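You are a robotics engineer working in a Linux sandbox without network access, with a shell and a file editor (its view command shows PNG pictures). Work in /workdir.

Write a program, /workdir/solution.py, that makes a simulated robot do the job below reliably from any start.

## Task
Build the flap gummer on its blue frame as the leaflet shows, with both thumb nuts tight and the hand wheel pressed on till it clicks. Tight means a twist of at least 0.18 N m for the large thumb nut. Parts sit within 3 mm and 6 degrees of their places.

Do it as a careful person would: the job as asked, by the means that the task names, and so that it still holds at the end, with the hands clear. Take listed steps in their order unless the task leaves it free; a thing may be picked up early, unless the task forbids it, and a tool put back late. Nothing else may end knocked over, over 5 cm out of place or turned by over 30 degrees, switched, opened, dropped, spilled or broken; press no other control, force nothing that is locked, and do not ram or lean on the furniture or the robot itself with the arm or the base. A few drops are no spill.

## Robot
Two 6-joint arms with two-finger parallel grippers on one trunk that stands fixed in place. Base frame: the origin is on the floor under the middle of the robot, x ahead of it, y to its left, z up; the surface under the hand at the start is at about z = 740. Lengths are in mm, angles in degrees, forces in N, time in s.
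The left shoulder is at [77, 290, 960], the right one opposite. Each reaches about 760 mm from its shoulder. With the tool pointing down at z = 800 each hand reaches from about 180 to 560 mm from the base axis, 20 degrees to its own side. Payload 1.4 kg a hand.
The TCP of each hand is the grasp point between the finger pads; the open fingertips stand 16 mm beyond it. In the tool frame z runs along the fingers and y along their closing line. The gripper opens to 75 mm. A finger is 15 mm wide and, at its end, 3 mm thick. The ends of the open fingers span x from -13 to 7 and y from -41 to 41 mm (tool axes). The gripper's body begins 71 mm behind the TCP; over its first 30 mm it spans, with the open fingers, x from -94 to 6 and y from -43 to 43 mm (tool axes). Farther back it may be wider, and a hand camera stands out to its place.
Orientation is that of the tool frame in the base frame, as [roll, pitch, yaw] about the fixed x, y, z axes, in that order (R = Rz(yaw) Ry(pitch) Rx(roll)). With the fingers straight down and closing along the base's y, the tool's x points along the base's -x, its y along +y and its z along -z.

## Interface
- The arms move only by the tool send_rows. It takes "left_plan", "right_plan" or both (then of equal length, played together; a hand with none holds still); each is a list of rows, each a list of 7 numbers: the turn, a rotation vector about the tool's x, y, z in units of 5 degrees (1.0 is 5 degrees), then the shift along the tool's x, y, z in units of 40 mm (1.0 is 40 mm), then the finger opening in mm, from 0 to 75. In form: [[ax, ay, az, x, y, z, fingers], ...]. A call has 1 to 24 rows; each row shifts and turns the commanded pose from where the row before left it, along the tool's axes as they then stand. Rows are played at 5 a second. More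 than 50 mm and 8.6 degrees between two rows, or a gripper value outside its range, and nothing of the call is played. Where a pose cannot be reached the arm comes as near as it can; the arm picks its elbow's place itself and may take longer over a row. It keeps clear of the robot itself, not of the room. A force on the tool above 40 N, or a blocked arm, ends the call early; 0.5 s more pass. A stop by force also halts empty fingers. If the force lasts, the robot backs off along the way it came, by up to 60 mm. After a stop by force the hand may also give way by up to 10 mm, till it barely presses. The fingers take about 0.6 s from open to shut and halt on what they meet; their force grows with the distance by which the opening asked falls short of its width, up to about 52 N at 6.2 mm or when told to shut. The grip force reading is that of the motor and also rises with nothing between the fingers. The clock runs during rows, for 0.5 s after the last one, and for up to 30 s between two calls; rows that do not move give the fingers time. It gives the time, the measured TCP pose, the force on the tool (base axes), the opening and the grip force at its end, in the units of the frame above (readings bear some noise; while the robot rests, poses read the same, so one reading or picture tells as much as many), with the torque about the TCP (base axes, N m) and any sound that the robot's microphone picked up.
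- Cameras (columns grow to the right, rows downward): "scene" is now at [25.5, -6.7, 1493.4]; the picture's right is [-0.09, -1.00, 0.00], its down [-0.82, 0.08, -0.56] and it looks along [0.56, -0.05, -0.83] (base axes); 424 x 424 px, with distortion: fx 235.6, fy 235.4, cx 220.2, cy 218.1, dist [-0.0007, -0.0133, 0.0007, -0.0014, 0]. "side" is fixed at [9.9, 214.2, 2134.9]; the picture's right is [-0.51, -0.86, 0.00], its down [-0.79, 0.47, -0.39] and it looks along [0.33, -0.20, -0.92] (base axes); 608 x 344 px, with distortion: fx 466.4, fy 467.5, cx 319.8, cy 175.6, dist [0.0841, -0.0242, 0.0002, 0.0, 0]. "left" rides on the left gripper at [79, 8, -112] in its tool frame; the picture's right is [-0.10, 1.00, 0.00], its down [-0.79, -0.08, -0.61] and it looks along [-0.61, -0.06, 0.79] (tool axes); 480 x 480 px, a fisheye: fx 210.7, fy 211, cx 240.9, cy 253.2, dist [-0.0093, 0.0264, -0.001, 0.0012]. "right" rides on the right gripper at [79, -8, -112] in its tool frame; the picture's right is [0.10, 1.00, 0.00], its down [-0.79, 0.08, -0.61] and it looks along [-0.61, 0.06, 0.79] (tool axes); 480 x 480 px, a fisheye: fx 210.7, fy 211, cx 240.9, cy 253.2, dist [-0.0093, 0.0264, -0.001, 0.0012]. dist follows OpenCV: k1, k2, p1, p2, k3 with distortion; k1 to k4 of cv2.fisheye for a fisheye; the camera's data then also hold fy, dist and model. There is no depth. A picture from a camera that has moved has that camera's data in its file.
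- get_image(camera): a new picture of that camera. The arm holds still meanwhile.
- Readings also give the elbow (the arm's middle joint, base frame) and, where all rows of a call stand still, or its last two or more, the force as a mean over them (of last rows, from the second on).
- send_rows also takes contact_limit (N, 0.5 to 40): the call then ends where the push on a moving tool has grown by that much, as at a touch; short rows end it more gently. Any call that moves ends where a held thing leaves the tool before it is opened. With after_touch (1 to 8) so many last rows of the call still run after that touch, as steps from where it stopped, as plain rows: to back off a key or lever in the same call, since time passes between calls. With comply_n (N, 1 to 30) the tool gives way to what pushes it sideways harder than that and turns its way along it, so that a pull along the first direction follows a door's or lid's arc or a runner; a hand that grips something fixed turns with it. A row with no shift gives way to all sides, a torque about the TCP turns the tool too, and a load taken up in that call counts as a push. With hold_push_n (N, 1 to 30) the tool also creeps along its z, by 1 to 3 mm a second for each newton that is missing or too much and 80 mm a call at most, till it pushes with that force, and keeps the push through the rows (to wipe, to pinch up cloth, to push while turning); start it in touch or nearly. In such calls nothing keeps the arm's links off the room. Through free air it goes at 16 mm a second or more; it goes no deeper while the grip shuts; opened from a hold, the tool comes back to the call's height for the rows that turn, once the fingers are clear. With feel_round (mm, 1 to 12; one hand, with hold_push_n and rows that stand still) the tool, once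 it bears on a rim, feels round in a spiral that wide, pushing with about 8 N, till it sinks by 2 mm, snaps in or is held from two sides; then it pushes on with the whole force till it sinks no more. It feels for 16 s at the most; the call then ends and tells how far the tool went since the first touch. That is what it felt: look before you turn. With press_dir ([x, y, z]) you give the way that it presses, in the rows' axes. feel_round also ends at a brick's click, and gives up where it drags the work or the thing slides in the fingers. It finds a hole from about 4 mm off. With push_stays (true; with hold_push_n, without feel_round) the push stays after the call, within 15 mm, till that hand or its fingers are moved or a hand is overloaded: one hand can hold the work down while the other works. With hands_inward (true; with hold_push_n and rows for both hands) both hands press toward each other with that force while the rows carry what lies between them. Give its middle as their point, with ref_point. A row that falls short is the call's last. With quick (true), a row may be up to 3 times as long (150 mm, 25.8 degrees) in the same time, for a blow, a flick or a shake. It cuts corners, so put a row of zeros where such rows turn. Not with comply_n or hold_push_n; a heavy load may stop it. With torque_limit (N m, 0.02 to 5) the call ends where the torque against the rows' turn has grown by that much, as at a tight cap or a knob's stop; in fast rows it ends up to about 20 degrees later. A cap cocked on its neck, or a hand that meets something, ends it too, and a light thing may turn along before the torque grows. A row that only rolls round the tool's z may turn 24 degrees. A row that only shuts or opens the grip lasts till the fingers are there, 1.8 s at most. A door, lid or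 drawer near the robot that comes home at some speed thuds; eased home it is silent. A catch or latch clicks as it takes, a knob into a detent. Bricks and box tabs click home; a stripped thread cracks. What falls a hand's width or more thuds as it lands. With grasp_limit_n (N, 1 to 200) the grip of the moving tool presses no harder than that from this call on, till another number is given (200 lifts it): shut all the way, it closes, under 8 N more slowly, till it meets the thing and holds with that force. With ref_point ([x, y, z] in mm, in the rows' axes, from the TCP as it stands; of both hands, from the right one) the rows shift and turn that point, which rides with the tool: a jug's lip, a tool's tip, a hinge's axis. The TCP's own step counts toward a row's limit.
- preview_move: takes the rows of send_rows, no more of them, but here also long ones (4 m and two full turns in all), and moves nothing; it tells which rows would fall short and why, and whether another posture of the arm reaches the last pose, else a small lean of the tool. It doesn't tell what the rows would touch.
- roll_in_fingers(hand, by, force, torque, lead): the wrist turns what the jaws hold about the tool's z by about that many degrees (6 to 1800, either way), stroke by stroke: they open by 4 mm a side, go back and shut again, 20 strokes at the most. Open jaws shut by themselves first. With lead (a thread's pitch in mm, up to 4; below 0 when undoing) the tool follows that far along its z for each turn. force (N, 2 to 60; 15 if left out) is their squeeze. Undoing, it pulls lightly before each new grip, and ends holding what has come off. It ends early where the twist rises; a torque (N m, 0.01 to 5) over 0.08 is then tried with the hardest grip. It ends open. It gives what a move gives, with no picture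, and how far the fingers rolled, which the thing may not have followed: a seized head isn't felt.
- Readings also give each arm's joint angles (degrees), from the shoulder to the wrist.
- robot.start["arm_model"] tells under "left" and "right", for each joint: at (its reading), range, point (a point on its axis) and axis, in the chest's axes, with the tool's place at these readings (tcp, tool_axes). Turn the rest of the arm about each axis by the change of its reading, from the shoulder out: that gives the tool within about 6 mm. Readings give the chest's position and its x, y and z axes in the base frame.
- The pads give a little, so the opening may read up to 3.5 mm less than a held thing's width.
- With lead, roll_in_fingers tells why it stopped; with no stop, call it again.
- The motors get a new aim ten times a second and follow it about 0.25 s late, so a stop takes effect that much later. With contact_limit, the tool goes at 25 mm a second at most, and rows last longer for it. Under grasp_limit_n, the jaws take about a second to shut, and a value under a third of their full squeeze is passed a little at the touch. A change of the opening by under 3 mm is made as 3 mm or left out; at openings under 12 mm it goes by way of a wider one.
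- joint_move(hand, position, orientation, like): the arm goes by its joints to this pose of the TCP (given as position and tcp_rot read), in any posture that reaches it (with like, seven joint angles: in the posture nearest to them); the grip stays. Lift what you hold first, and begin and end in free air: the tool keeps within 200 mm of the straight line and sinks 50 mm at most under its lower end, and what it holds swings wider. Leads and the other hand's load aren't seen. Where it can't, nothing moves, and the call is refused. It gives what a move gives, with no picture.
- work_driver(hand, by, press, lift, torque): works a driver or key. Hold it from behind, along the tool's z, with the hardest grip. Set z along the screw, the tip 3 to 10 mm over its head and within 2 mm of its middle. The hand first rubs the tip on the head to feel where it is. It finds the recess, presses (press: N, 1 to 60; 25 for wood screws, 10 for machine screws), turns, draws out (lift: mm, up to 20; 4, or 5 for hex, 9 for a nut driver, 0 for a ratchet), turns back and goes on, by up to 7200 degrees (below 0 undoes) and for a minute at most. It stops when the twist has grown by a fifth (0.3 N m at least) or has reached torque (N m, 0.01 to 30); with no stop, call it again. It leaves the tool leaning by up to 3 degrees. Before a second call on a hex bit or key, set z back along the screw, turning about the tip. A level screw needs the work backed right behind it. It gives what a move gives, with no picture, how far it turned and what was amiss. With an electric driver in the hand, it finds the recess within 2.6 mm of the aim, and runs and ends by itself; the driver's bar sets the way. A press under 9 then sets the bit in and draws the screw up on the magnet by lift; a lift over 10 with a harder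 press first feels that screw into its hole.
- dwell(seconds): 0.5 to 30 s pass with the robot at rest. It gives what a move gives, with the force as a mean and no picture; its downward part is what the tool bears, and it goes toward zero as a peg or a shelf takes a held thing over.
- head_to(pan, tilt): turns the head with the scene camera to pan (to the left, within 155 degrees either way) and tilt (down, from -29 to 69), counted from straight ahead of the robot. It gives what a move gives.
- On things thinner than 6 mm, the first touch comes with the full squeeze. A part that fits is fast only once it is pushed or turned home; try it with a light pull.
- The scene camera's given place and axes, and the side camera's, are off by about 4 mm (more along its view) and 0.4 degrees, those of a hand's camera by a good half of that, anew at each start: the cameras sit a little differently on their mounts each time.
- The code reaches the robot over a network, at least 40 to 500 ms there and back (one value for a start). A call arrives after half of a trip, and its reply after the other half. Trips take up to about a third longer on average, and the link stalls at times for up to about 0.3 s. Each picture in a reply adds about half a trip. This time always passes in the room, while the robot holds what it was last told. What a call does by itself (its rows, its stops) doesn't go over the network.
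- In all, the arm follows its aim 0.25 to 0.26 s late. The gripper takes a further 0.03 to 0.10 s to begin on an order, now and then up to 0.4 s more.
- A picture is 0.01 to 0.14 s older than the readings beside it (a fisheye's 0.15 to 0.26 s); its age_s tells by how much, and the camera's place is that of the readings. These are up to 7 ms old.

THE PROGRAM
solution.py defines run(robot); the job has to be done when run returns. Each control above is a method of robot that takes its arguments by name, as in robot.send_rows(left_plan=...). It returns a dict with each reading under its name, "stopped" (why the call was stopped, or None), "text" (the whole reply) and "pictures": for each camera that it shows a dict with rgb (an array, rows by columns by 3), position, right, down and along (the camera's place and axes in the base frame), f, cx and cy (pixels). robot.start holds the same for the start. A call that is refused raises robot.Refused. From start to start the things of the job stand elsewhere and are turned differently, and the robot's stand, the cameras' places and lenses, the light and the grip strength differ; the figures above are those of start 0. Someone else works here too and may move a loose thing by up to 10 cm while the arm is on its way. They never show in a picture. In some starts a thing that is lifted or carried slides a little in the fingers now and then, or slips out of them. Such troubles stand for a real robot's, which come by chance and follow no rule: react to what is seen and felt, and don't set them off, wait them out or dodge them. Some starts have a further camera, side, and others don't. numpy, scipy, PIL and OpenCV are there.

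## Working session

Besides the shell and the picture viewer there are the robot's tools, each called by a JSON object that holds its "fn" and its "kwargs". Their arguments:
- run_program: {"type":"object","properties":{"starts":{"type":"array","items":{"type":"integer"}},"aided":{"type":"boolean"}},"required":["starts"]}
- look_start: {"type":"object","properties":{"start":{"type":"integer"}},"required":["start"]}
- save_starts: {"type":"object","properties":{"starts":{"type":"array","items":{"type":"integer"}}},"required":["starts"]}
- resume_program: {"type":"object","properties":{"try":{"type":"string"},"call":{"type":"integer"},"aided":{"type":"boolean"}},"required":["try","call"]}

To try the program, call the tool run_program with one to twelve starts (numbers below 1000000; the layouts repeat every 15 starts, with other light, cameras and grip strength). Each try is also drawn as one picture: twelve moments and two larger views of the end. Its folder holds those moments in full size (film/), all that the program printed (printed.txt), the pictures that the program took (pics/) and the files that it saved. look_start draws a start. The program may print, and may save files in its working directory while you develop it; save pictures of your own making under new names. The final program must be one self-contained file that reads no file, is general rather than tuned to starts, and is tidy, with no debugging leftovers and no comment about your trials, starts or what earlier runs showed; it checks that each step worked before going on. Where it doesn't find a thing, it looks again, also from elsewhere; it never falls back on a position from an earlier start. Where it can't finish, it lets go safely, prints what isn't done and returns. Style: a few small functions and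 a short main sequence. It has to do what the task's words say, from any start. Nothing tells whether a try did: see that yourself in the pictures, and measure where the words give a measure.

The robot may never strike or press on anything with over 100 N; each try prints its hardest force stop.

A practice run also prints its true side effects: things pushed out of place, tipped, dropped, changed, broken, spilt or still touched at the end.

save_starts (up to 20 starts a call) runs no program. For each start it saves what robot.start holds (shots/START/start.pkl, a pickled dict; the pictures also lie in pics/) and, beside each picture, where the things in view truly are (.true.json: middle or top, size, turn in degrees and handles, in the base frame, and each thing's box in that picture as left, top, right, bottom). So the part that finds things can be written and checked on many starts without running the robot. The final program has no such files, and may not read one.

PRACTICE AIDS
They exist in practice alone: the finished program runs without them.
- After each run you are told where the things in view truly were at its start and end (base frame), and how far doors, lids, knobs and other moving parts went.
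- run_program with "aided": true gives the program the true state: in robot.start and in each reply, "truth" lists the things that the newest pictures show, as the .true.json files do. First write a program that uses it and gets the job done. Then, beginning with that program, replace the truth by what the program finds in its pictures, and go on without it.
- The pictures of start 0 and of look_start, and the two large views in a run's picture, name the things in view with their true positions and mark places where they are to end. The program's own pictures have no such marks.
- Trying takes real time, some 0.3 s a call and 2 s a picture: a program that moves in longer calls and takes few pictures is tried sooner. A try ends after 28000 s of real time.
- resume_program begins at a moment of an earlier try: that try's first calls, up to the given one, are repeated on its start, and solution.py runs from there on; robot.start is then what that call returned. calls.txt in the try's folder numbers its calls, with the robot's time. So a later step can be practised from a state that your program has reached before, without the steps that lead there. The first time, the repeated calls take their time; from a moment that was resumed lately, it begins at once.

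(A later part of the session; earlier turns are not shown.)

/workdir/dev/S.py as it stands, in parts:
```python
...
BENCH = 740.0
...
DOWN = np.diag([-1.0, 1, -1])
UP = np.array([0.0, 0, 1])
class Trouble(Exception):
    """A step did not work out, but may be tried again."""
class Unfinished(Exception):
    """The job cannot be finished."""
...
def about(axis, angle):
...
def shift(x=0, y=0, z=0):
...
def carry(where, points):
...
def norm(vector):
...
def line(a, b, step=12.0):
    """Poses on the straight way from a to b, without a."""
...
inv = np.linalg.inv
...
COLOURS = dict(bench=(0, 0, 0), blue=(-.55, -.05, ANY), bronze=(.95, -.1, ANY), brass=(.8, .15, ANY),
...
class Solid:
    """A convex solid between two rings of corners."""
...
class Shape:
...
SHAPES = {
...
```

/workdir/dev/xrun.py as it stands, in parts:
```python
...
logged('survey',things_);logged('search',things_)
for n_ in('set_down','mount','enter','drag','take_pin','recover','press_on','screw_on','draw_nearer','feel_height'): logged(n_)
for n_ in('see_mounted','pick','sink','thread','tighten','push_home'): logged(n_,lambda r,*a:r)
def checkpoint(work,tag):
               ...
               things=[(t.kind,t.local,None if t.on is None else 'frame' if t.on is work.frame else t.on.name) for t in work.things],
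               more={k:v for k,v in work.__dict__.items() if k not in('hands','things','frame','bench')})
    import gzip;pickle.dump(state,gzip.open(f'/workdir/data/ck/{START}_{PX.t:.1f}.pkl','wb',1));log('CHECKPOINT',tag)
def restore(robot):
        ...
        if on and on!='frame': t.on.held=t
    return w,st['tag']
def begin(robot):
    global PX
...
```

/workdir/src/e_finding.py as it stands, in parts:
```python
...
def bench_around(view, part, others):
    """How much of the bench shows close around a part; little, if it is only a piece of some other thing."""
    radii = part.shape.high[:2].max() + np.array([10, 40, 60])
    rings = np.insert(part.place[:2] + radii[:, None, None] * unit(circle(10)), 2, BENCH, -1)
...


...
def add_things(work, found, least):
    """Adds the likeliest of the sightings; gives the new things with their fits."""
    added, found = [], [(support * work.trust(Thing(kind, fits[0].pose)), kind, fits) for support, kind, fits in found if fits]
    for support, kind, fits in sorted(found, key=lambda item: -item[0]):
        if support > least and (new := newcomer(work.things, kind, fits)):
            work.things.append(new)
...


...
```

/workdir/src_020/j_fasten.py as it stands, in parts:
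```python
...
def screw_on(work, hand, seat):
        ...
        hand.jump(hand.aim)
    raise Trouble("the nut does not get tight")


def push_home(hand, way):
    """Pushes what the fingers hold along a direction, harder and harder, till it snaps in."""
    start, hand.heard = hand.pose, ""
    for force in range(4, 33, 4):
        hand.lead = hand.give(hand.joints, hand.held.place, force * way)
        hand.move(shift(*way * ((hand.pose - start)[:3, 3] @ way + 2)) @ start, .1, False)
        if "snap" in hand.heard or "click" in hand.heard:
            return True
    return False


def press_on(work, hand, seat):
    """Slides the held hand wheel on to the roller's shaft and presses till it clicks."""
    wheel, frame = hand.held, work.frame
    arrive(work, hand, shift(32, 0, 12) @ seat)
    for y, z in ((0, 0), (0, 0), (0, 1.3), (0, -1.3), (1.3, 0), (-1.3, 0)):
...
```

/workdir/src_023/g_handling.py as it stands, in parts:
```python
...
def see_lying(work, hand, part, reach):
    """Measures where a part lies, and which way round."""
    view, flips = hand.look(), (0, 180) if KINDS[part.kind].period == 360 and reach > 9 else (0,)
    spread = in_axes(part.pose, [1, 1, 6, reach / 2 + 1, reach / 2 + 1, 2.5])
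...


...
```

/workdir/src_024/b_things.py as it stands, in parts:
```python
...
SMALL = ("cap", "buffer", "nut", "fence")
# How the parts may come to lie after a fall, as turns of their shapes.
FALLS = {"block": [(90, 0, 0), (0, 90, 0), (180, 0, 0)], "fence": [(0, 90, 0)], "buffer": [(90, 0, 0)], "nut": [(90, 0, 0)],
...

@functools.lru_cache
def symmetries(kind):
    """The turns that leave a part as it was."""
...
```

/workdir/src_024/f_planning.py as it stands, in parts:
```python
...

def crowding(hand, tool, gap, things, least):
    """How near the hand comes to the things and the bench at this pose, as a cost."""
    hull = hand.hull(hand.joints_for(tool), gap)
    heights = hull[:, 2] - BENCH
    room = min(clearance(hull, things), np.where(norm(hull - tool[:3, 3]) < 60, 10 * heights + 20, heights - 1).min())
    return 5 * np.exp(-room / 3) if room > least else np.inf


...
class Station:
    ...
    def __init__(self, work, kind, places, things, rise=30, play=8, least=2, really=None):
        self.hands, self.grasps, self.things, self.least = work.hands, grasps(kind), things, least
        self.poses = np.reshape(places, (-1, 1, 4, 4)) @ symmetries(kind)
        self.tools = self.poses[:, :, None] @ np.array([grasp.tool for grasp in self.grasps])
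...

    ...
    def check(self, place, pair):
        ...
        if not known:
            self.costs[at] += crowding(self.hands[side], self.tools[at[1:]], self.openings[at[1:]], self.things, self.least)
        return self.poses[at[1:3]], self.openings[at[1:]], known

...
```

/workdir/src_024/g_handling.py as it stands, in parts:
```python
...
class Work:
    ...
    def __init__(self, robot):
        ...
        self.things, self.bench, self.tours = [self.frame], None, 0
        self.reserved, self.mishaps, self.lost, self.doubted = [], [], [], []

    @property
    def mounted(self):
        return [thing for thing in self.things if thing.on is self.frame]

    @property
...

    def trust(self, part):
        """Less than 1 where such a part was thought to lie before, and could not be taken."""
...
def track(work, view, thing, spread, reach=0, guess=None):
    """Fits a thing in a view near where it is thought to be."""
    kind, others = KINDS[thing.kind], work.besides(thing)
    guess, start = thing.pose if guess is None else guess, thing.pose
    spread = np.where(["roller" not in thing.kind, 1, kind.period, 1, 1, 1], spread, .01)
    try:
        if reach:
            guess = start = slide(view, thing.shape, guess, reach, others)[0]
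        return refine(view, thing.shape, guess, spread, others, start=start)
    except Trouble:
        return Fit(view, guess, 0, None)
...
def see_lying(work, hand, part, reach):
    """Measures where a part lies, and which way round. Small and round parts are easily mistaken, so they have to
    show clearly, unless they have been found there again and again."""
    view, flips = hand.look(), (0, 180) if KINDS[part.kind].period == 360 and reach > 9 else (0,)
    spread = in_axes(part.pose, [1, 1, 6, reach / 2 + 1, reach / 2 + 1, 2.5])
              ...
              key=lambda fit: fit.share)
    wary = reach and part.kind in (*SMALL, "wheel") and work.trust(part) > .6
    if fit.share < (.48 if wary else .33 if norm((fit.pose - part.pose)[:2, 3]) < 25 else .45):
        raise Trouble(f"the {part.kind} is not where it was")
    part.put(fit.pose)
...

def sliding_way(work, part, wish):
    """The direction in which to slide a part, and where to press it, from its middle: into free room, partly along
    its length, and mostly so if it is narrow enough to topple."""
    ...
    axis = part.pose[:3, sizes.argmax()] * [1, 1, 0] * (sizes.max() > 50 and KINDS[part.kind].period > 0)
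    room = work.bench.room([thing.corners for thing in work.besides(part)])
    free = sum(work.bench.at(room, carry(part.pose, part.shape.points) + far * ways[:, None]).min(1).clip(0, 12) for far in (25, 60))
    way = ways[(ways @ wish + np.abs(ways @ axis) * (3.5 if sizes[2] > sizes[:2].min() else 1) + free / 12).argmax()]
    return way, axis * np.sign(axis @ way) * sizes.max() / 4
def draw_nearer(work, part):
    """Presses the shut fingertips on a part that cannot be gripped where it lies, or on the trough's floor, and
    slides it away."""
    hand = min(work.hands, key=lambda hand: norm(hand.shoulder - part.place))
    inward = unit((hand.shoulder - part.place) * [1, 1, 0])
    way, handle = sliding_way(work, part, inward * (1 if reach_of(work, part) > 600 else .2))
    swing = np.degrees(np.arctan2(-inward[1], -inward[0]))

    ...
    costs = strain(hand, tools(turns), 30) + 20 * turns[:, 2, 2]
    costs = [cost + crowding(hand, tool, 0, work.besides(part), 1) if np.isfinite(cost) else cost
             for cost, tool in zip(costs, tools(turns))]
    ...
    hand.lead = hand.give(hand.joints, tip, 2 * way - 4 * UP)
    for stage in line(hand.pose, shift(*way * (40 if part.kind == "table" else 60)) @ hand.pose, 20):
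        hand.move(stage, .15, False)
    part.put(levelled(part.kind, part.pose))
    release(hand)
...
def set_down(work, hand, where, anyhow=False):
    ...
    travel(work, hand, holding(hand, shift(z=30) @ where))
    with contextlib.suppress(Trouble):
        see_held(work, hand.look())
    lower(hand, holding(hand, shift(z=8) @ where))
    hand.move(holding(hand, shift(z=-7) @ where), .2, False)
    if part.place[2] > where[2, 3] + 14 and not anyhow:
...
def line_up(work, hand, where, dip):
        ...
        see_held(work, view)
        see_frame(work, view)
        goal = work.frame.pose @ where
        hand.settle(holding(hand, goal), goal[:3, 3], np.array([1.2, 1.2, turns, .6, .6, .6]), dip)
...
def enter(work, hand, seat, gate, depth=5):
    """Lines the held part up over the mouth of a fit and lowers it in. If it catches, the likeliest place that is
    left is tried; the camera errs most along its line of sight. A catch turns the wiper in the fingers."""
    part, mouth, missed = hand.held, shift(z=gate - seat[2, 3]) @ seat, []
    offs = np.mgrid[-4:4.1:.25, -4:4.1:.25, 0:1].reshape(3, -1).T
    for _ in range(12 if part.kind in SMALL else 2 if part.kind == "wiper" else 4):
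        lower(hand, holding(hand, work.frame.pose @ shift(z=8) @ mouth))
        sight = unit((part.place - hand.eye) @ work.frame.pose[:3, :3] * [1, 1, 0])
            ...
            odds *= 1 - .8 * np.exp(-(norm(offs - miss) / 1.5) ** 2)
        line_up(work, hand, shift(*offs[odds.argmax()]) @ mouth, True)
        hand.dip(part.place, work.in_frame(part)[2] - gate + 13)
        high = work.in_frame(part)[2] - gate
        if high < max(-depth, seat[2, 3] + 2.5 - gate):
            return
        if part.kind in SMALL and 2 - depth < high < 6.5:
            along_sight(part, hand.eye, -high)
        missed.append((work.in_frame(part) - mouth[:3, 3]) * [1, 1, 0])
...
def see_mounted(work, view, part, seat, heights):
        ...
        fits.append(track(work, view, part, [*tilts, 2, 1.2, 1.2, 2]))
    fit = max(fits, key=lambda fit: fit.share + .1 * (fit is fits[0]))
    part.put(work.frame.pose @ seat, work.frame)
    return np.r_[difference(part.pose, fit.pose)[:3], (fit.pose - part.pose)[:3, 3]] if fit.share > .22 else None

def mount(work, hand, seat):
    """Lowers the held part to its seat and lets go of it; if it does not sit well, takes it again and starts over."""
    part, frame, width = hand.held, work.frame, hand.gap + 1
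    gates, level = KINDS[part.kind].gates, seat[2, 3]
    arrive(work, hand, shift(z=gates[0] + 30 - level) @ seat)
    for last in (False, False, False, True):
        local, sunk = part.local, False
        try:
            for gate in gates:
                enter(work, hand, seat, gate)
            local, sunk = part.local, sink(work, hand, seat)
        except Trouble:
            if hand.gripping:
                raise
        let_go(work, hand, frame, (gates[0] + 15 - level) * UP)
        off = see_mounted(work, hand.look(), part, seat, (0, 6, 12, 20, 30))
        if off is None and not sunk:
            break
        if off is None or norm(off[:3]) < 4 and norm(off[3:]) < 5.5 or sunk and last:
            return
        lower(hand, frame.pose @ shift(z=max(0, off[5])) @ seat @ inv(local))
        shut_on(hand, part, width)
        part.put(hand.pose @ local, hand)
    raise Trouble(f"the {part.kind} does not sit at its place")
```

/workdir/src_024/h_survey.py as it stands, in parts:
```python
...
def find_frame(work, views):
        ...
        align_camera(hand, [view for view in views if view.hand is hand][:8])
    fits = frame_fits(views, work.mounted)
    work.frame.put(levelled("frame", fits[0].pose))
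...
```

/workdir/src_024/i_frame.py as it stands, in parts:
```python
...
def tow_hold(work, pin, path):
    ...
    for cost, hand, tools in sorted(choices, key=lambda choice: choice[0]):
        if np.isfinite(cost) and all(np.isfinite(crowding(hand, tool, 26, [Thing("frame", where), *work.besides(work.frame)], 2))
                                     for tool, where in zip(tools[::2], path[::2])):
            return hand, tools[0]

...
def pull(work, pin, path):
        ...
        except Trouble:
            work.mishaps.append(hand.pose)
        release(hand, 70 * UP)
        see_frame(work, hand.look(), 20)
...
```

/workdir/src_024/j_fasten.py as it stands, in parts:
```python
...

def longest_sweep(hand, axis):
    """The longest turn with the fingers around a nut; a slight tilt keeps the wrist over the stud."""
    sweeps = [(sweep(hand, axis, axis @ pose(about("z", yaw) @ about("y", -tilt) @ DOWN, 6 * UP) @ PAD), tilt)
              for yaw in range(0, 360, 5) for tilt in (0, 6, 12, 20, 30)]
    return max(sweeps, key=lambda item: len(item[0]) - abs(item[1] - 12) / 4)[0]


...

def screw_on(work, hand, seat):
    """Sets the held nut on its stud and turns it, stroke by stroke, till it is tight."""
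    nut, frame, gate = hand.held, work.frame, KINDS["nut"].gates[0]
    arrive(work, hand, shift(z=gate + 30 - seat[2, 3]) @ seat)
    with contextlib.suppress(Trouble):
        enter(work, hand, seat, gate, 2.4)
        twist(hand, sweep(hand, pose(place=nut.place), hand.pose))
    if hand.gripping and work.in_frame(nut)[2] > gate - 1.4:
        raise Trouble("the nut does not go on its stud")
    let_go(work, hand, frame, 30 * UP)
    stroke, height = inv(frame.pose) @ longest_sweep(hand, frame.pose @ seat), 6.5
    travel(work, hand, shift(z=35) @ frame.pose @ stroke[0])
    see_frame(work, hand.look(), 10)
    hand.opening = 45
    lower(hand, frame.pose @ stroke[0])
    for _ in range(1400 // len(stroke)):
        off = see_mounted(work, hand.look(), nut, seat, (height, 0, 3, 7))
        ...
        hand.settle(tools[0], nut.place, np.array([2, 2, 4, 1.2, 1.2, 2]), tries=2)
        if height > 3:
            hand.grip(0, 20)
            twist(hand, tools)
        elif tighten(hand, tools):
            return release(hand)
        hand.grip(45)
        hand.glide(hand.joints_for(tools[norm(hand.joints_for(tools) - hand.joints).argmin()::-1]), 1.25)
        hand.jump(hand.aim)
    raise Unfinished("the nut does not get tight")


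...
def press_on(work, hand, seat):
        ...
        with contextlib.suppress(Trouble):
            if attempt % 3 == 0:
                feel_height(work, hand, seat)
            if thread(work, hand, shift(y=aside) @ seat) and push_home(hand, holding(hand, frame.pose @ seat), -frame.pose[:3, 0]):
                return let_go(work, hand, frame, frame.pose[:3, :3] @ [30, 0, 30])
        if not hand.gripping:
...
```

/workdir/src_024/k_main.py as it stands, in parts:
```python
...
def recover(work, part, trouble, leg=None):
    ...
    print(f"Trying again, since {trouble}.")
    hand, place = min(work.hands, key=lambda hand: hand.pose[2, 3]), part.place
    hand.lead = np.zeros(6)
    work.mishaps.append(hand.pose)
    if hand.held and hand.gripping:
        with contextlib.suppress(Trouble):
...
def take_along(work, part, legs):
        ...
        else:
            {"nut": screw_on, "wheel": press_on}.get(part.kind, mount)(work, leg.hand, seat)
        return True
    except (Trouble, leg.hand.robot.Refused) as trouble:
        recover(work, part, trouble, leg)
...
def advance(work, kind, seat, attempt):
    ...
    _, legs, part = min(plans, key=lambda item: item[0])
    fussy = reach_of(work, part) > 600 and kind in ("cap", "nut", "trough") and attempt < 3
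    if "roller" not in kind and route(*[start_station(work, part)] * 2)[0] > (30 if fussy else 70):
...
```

```bash
cd /workdir; cat > /tmp/e3.py <<'E'
from ed import sub
sub('b_things.py',
'''# How the parts may come to lie''','''# Parts that sit on the frame without play, and so help to tell where it is.
RIGID = ("block", "cap", "nut", "table")
# How the parts may come to lie''',
'''@functools.lru_cache
def symmetries(kind):''','''@functools.lru_cache(1)
def assembly(*parts):
    """The shape of the frame with these parts on it."""
    solids = [Solid(*np.split(carry(part.local, solid.corners), 2), list(COLOURS)[solid.colour])
              for part in parts for solid in part.shape.solids]
    return Shape(*SHAPES["frame"].solids, *solids, step=2.5)


@functools.lru_cache
def symmetries(kind):''')
sub('e_finding.py',
'''    """How much of the bench shows close around a part; little, if it is only a piece of some other thing."""
''','''    """How much of the bench shows close around a small part; little, if it is only a piece of some other thing."""
    if part.shape.radius > 45:
        return 1
''',
'''    added, found = [], [(support * work.trust(Thing(kind, fits[0].pose)), kind, fits) for support, kind, fits in found if fits]
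    for support, kind, fits in sorted(found, key=lambda item: -item[0]):
''','''    def credit(kind, fit):
        part = Thing(kind, fit.pose)
        return work.trust(part) * min(1, .2 + bench_around(fit.view, part, work.things))

    added, found = [], [(support * credit(kind, fits[0]), kind, fits) for support, kind, fits in found if fits]
    for support, kind, fits in sorted(found, key=lambda item: -item[0]):
''')
sub('f_planning.py',
'''def crowding(hand, tool, gap, things, least):
    """How near the hand comes to the things and the bench at this pose, as a cost."""
    hull = hand.hull(hand.joints_for(tool), gap)
    heights = hull[:, 2] - BENCH
    room = min(clearance(hull, things), np.where(norm(hull - tool[:3, 3]) < 60, 10 * heights + 20, heights - 1).min())
    return 5 * np.exp(-room / 3) if room > least else np.inf
''','''def crowding(bench, hand, tool, gap, things, least):
    """How near the hand comes to the things, to the bench and to what is unknown on it at this pose, as a cost."""
    hull = hand.hull(hand.joints_for(tool), gap)
    heights, reach = hull[:, 2] - BENCH, norm(hull - tool[:3, 3])
    room = min(clearance(hull[reach < 170], things), clearance(hull[reach >= 170], things) - 10,
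               np.where(reach < 60, 10 * heights + 20, heights - 1).min())
    unknown = bench.at(bench.top, hull[heights < 55]) > bench.at(bench.bare, hull[heights < 55])
    return 5 * np.exp(-room / 3) + min(unknown.sum(), 8) if room > least else np.inf
''',
'''        self.hands, self.grasps, self.things, self.least = work.hands, grasps(kind), things, least
''','''        self.hands, self.bench, self.grasps, self.things, self.least = work.hands, work.bench, grasps(kind), things, least
''',
'''            self.costs[at] += crowding(self.hands[side], self.tools[at[1:]], self.openings[at[1:]], self.things, self.least)
''','''            self.costs[at] += crowding(self.bench, self.hands[side], self.tools[at[1:]], self.openings[at[1:]], self.things, self.least)
''')
sub('i_frame.py',
'''        if np.isfinite(cost) and all(np.isfinite(crowding(hand, tool, 26, [Thing("frame", where), *work.besides(work.frame)], 2))
                                     for tool, where in zip(tools[::2], path[::2])):
''','''        rooms = (crowding(work.bench, hand, tool, 26, [Thing("frame", where), *work.besides(work.frame)], 2)
                 for tool, where in zip(tools[::2], path[::2]))
        if np.isfinite(cost) and np.isfinite(sum(rooms)):
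''')
sub('h_survey.py','frame_fits(views, work.mounted)','frame_fits(views, work.fitted)')
sub('g_handling.py',
'''        self.reserved, self.mishaps, self.lost, self.doubted = [], [], [], []

    @property
    def mounted(self):
        return [thing for thing in self.things if thing.on is self.frame]
''','''        self.fitted, self.reserved, self.mishaps, self.lost, self.doubted = [], [], [], [], []
''',
'''    kind, others = KINDS[thing.kind], work.besides(thing)
    guess, start = thing.pose if guess is None else guess, thing.pose
    spread = np.where(["roller" not in thing.kind, 1, kind.period, 1, 1, 1], spread, .01)
    try:
        if reach:
            guess = start = slide(view, thing.shape, guess, reach, others)[0]
        return refine(view, thing.shape, guess, spread, others, start=start)
''','''    rigid = [part for part in work.fitted if part.kind in RIGID and thing is work.frame]
    shape, others = assembly(*rigid) if rigid else thing.shape, work.besides(thing, *rigid)
    guess, start = thing.pose if guess is None else guess, thing.pose
    spread = np.where(["roller" not in thing.kind, 1, KINDS[thing.kind].period, 1, 1, 1], spread, .01)
    try:
        if reach:
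            guess = start = slide(view, shape, guess, reach, others)[0]
        return refine(view, shape, guess, spread, others, start=start)
''',
'''    """Measures where a part lies, and which way round. Small and round parts are easily mistaken, so they have to
    show clearly, unless they have been found there again and again."""
''','''    """Measures where a part lies, and which way round."""
''',
'''    wary = reach and part.kind in (*SMALL, "wheel") and work.trust(part) > .6
    if fit.share < (.48 if wary else .33 if norm((fit.pose - part.pose)[:2, 3]) < 25 else .45):
''','''    share = fit.share * min(1, .15 + bench_around(view, Thing(part.kind, fit.pose), work.besides(part)))
    if share < (.35 if norm((fit.pose - part.pose)[:2, 3]) < 25 else .45):
''',
'''def sliding_way(work, part, wish):
''','''def sliding_way(work, part, wish, distance):
''',
'''    room = work.bench.room([thing.corners for thing in work.besides(part)])
    free = sum(work.bench.at(room, carry(part.pose, part.shape.points) + far * ways[:, None]).min(1).clip(0, 12) for far in (25, 60))
''','''    room = work.bench.room([thing.corners for thing in work.besides(part) if thing.kind != "rest" or part.kind != "table"])
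    free = sum(work.bench.at(room, carry(part.pose, part.shape.points) + far * ways[:, None]).min(1).clip(0, 12)
               for far in (.4 * distance, distance))
''',
'''    slides it away."""
''','''    slides it away; the table, right off its rest."""
''',
'''    way, handle = sliding_way(work, part, inward * (1 if reach_of(work, part) > 600 else .2))
''','''    distance = 140 if part.corners[:, 2].min() > BENCH + 7 else 60
    way, handle = sliding_way(work, part, inward * (1 if reach_of(work, part) > 600 else .2), distance)
''',
'''cost + crowding(hand, tool, 0, work.besides(part), 1) if''','''cost + crowding(work.bench, hand, tool, 0, work.besides(part), 1) if''',
'''    for stage in line(hand.pose, shift(*way * (40 if part.kind == "table" else 60)) @ hand.pose, 20):
        hand.move(stage, .15, False)
''','''    for stage in line(hand.pose, shift(*way * distance) @ hand.pose, 20):
        hand.move(lifted(stage, hand.pose[2, 3]), .15, False)
''',
'''    """Lines the held part up over the mouth of a fit and lowers it in. If it catches, the likeliest place that is
    left is tried; the camera errs most along its line of sight. A catch turns the wiper in the fingers."""
    part, mouth, missed = hand.held, shift(z=gate - seat[2, 3]) @ seat, []
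    offs = np.mgrid[-4:4.1:.25, -4:4.1:.25, 0:1].reshape(3, -1).T
    for _ in range(12 if part.kind in SMALL else 2 if part.kind == "wiper" else 4):
''','''    """Lines the held part up over the mouth of a fit and lowers it in. If it catches, the likeliest place that is
    left is tried; the camera errs most along its line of sight."""
    part, mouth, missed = hand.held, shift(z=gate - seat[2, 3]) @ seat, []
    offs, inside = np.mgrid[-4:4.1:.25, -4:4.1:.25, 0:1].reshape(3, -1).T, max(gate - depth, seat[2, 3] + 4)
    for _ in range(12 if part.kind in SMALL else 4):
''',
'''        line_up(work, hand, shift(*offs[odds.argmax()]) @ mouth, True)
        hand.dip(part.place, work.in_frame(part)[2] - gate + 13)
        high = work.in_frame(part)[2] - gate
        if high < max(-depth, seat[2, 3] + 2.5 - gate):
            return
        if part.kind in SMALL and 2 - depth < high < 6.5:
''','''        aim = shift(*offs[odds.argmax()]) @ mouth
        line_up(work, hand, aim, True)
        hand.dip(part.place, work.in_frame(part)[2] - gate + 13)
        if part.kind not in SMALL and work.in_frame(part)[2] > inside:
            hand.move(holding(hand, work.frame.pose @ shift(z=-13) @ aim), .2, False)
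        if work.in_frame(part)[2] < inside:
            return
        if part.kind in SMALL and 2 - depth < (high := work.in_frame(part)[2] - gate) < 6.5:
''',
'''    fit = max(fits, key=lambda fit: fit.share + .1 * (fit is fits[0]))
''','''    fit = max(fits, key=lambda fit: fit.share + (fit is fits[0]) * (.2 if fit.share > .5 else .1))
''',
'''def mount(work, hand, seat):
    """Lowers the held part to its seat and lets go of it; if it does not sit well, takes it again and starts over."""
    part, frame, width = hand.held, work.frame, hand.gap + 1
    gates, level = KINDS[part.kind].gates, seat[2, 3]
    arrive(work, hand, shift(z=gates[0] + 30 - level) @ seat)
    for last in (False, False, False, True):
        local, sunk = part.local, False
        try:
            for gate in gates:
                enter(work, hand, seat, gate)
            local, sunk = part.local, sink(work, hand, seat)
        except Trouble:
            if hand.gripping:
                raise
        let_go(work, hand, frame, (gates[0] + 15 - level) * UP)
        off = see_mounted(work, hand.look(), part, seat, (0, 6, 12, 20, 30))
        if off is None and not sunk:
            break
        if off is None or norm(off[:3]) < 4 and norm(off[3:]) < 5.5 or sunk and last:
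            return
        lower(hand, frame.pose @ shift(z=max(0, off[5])) @ seat @ inv(local))
        shut_on(hand, part, width)
        part.put(hand.pose @ local, hand)
    raise Trouble(f"the {part.kind} does not sit at its place")
''','''@contextlib.contextmanager
def may_slip(hand):
    """Passes over a trouble in which the held part has left the fingers; it may well have dropped into place."""
    try:
        yield
    except Trouble:
        if hand.gripping:
            raise


def mount(work, hand, seat):
    """Lowers the held part to its seat and lets go of it; if it does not sit well, takes it again and starts over.
    The table comes in from the front, under the caps."""
    part, frame, width = hand.held, work.frame, hand.gap + 1
    gates, level, local, sunk = KINDS[part.kind].gates, seat[2, 3], part.local, False
    mouth = shift(0, -16 * (part.kind == "table"), gates[0] - level) @ seat
    arrive(work, hand, shift(z=30) @ mouth)
    if part.kind == "table":
        lower(hand, holding(hand, frame.pose @ shift(z=8) @ mouth))
    for last in (False, False, False, True):
        with may_slip(hand):
            for gate in gates:
                enter(work, hand, seat, gate)
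            local, sunk = part.local, sink(work, hand, seat)
        let_go(work, hand, frame, (gates[0] + 15 - level) * UP)
        off = see_mounted(work, hand.look(), part, seat, (0, 6, 12, 20, 30))
        if off is None and not sunk:
            break
        if off is None or norm(off[:3]) < 4 and norm(off[3:] * [1, 1, .7 if part.kind in SMALL else 1]) < 5.5 or sunk and last:
            return
        try:
            lower(hand, frame.pose @ shift(z=max(0, off[5])) @ seat @ inv(local))
            shut_on(hand, part, width)
        except Trouble:
            release(hand)
            if see_mounted(work, hand.look(), part, seat, [0]) is None:
                break
            return
        part.put(hand.pose @ local, hand)
    raise Trouble(f"the {part.kind} does not sit at its place")
''',
'''    see_frame(work, view)
    fits, tilts = []''','''    with contextlib.suppress(Trouble):
        see_frame(work, view)
    fits, tilts = []''')
sub('j_fasten.py',
'''def longest_sweep(hand, axis):
    """The longest turn with the fingers around a nut; a slight tilt keeps the wrist over the stud."""
    sweeps = [(sweep(hand, axis, axis @ pose(about("z", yaw) @ about("y", -tilt) @ DOWN, 6 * UP) @ PAD), tilt)
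              for yaw in range(0, 360, 5) for tilt in (0, 6, 12, 20, 30)]
    return max(sweeps, key=lambda item: len(item[0]) - abs(item[1] - 12) / 4)[0]
''','''def longest_sweep(work, nut):
    """The hand and the poses for the longest free turn of a nut; a slight tilt keeps the wrist over the stud."""
    sweeps = []
    for hand, yaw, tilt in itertools.product(work.hands, range(0, 360, 5), (0, 6, 12, 20, 30)):
        tools = sweep(hand, nut.pose, nut.pose @ pose(about("z", yaw) @ about("y", -tilt) @ DOWN, 6 * UP) @ PAD)
        sweeps.append((len(tools) - abs(tilt - 12) / 4 - 2 * unlucky(work, tools).max(), hand, tools))
    for _, hand, tools in sorted(sweeps, key=lambda item: -item[0]):
        if len(tools) > 4 and all(np.isfinite(crowding(work.bench, hand, tool, 45, work.besides(nut), -2)) for tool in tools[::4]):
            return hand, tools
    raise Trouble("there is no room to turn the nut")
''',
'''def screw_on(work, hand, seat):
    """Sets the held nut on its stud and turns it, stroke by stroke, till it is tight."""
    nut, frame, gate = hand.held, work.frame, KINDS["nut"].gates[0]
    arrive(work, hand, shift(z=gate + 30 - seat[2, 3]) @ seat)
    with contextlib.suppress(Trouble):
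        enter(work, hand, seat, gate, 2.4)
        twist(hand, sweep(hand, pose(place=nut.place), hand.pose))
    if hand.gripping and work.in_frame(nut)[2] > gate - 1.4:
        raise Trouble("the nut does not go on its stud")
    let_go(work, hand, frame, 30 * UP)
    stroke, height = inv(frame.pose) @ longest_sweep(hand, frame.pose @ seat), 6.5
    travel(work, hand, shift(z=35) @ frame.pose @ stroke[0])
    see_frame(work, hand.look(), 10)
    hand.opening = 45
    lower(hand, frame.pose @ stroke[0])
''','''def turn_down(work, nut, seat):
    """Turns a nut that is on its stud, stroke by stroke, till it is tight; gently as long as it runs free."""
    frame, height, torque = work.frame, 6.5, 0
    nut.put(frame.pose @ seat, frame)
    hand, tools = longest_sweep(work, nut)
    stroke, hand.opening = inv(frame.pose) @ tools, 45
    travel(work, hand, shift(z=35) @ tools[0])
    see_frame(work, hand.look(), 10)
    lower(hand, frame.pose @ stroke[0])
''',
'''        if height > 3:
            hand.grip(0, 20)
            twist(hand, tools)
        elif tighten(hand, tools):
            return release(hand)
''','''        if norm((hand.pose - tools[0])[:3, 3]) > 8:
            raise Trouble("the fingers do not get down to the nut")
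        if height > 4.2 and torque < .1:
            hand.grip(0, 20)
            torque = twist(hand, tools)
        elif tighten(hand, tools):
            return release(hand)
''',
'''    raise Unfinished("the nut does not get tight")
''','''    raise Trouble("the nut does not get tight")


def screw_on(work, hand, seat):
    """Sets the held nut on its stud and screws it down."""
    nut, gate = hand.held, KINDS["nut"].gates[0]
    arrive(work, hand, shift(z=gate + 30 - seat[2, 3]) @ seat)
    with may_slip(hand):
        enter(work, hand, seat, gate, 2.4)
    with contextlib.suppress(Trouble):
        twist(hand, sweep(hand, pose(place=nut.place), hand.pose))
    let_go(work, hand, work.frame, 30 * UP)
    for _ in range(3):
        with contextlib.suppress(Trouble):
            return turn_down(work, nut, seat)
        release(work.mishap())
    turn_down(work, nut, seat)
''',
'''        with contextlib.suppress(Trouble):
            if attempt % 3 == 0:
                feel_height(work, hand, seat)
            if thread''','''        if attempt % 3 == 0:
            feel_height(work, hand, seat)
        with contextlib.suppress(Trouble):
            if thread''')
sub('g_handling.py',
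'''    def trust(self, part):''','''    def mishap(self):
        """Notes the pose of the hand that is at work as one to avoid, and gives that hand."""
        hand = min(self.hands, key=lambda hand: hand.pose[2, 3])
        self.mishaps.append(hand.pose)
        hand.lead = np.zeros(6)
        return hand

    def trust(self, part):''')
sub('i_frame.py','''            work.mishaps.append(hand.pose)
''','''            work.mishap()
''')
sub('k_main.py',
'''    hand, place = min(work.hands, key=lambda hand: hand.pose[2, 3]), part.place
    hand.lead = np.zeros(6)
    work.mishaps.append(hand.pose)
''','''    hand, place = work.mishap(), part.place
''',
'''(work, leg.hand, seat)
''','''(work, leg.hand, seat)
            work.fitted.append(part)
''',
'''kind in ("cap", "nut", "trough")''','''kind in ("cap", "nut", "trough", "table")''')
sub('dev/xrun.py',
"if k not in('hands','things','frame','bench')}","if k not in('hands','things','frame','bench','fitted')}",
"    return w,st['tag']\n","    w.fitted=[t for t in w.things if t.on is w.frame]\n    return w,st['tag']\n",
"'draw_nearer','feel_height')","'draw_nearer','feel_height','turn_down')")
E
./py /tmp/e3.py; dev/mk.sh dev/xrun.py dev/x9.py; cat dev/ck.py; grep -n "crowding\|mounted\b" src/*.py | grep -v see_mounted
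```

```text
from off import *
import os
import gzip
def load_ck(name):
    st=pickle.load(gzip.open(f'/workdir/data/ck/{name}.pkl','rb'))
    w=Work.__new__(Work);w.hands=[];w.things=[];w.mishaps=[];w.tours=1;w.__dict__.update(st['more']);w.bench=Bench.__new__(Bench);w.bench.__dict__=st['bench']
    for d in st['hands']:
        h=Hand.__new__(Hand);h.__dict__.update(d);h.held=None;w.hands.append(h)
    for k,local,on in st['things']:
        t=Thing(k,local);w.things.append(t);w.frame=w.things[0]
        if on: t.on=w.frame
    return w
def yawof(p): return np.r_[p[:2,3],np.degrees(np.arctan2(p[1,0],p[0,0]))].round()
def showleg(l): return f"{l.hand.name[0]} w{l.grasp.width} t{np.degrees(np.arccos(-l.grasp.tool[2,2])):.0f} c{l.grasp.cost:.0f} {l.source[:2,3].round()}>{l.target[:2,3].round()}"
src/f_planning.py:67:def crowding(bench, hand, tool, gap, things, least):
src/f_planning.py:107:        """Gives the part's best pose for this pair, the opening, and whether the cost already included the crowding."""
src/f_planning.py:112:            self.costs[at] += crowding(self.bench, self.hands[side], self.tools[at[1:]], self.openings[at[1:]], self.things, self.least)
src/g_handling.py:232:    costs = [cost + crowding(work.bench, hand, tool, 0, work.besides(part), 1) if np.isfinite(cost) else cost
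src/h_survey.py:55:    """Looks over the whole bench and finds all that is not yet mounted."""
src/i_frame.py:107:        rooms = (crowding(work.bench, hand, tool, 26, [Thing("frame", where), *work.besides(work.frame)], 2)
src/j_fasten.py:22:        if len(tools) > 4 and all(np.isfinite(crowding(work.bench, hand, tool, 45, work.besides(nut), -2)) for tool in tools[::4]):
src/k_main.py:41:    """Moves a part to a free place from which it is easily mounted once the frame stands at this site."""
src/k_main.py:49:    """Brings the handiest part of a kind one move nearer to its seat; tells whether it is mounted."""
```

```bash
cd /workdir && ls && wc -l src/*.py && cat dev/ck.py dev/x9.py && cat dev/t_sv2.py
```

```text
__pycache__
data
dev
pics
py
runs
shots
solution.py
src
src_019
src_020
src_021
src_023
src_024
start0
v
    86 src/a_geometry.py
   150 src/b_shapes.py
   110 src/b_things.py
   189 src/c_vision.py
   217 src/d_arm.py
   310 src/e_finding.py
   188 src/f_planning.py
   404 src/g_handling.py
    88 src/h_survey.py
   185 src/i_frame.py
   139 src/j_fasten.py
    95 src/k_main.py
  2161 total
from off import *
import os
import gzip
def load_ck(name):
    st=pickle.load(gzip.open(f'/workdir/data/ck/{name}.pkl','rb'))
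    w=Work.__new__(Work);w.hands=[];w.things=[];w.mishaps=[];w.tours=1;w.__dict__.update(st['more']);w.bench=Bench.__new__(Bench);w.bench.__dict__=st['bench']
    for d in st['hands']:
        h=Hand.__new__(Hand);h.__dict__.update(d);h.held=None;w.hands.append(h)
    for k,local,on in st['things']:
        t=Thing(k,local);w.things.append(t);w.frame=w.things[0]
        if on: t.on=w.frame
    return w
def yawof(p): return np.r_[p[:2,3],np.degrees(np.arctan2(p[1,0],p[0,0]))].round()
def showleg(l): return f"{l.hand.name[0]} w{l.grasp.width} t{np.degrees(np.arccos(-l.grasp.tool[2,2])):.0f} c{l.grasp.cost:.0f} {l.source[:2,3].round()}>{l.target[:2,3].round()}"
def run(robot):
    global GO_ON,TRIES,HARD
    GO_ON,TRIES,HARD=True,8,3800
    work=stages(robot,['survey','frame',*range(18)])
    HARD=1e9
    for hand in sorted(work.hands,key=lambda hand:hand.pose[2,3]): withdraw(work,hand)
# offline survey on a run's recorded pictures: t_sv2.py RUN...
from show import *
import S,resource,sys
def replay(run):
    D,L=looks(run);ns=sorted(L);H={};V=[]
    wn=[d for d in D if d[0]=='world'][0]
    for n in ns:
        if n>wn[1]: break
        l,p=L[n];h=H.setdefault(l[2],fake(l[2],l[6]));h.joints,h.gap=l[3:5];h.shoulder=np.array([60,300*h.side,960])
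        V.append((l,p))
    def view(l,p):
        c=json.load(open(p[:-4]+'.json'));c['rgb']=cv2.imread(p)[...,::-1];c.setdefault('f',c.get('fx'));h=H[l[2]];h.joints,h.gap=l[3:5];return View(c,h)
    w=Work.__new__(Work);w.hands=[H['left'],H['right']];w.frame=Thing('frame',on_bench(0,0,0));w.things=[w.frame];w.disturbed=False;w.doubted=[];w.lost=[];w.mishaps=[];w.tours=0
    it=iter(V[:24]);S.glance=lambda *a:view(*next(it));asked=[]
    def look_at(w,place):
        asked.append(place[:2].round());c=[(norm((H[l[2]].tool_at(l[3])[:3,3]-place)[:2]),i) for i,(l,p) in enumerate(V[24:])]
        return [view(*V[24+i]) for d,i in sorted(c)[:2] if d<230]
    S.look_at=look_at;survey(w);return w,wn[2],asked
if __name__=='__main__':
  for run in sys.argv[1:]:
    t0=time.process_time()
    if os.environ.get('P'):
        import cProfile,pstats;pr=cProfile.Profile();w,old,asked=pr.runcall(replay,run);pstats.Stats(pr).sort_stats('cumtime').print_stats(22)
    else: w,old,asked=replay(run)
    bad=[(t.kind,t.place.round()) for t in w.things if min([norm(t.place-p[:3,3]) for k,p,_ in old if k==t.kind]+[99])>8]
    print(run,'cpu %.0f'%(time.process_time()-t0),'MB',resource.getrusage(0).ru_maxrss//1000,len(w.things),'differ',bad,'looks',len(asked),flush=True)
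```

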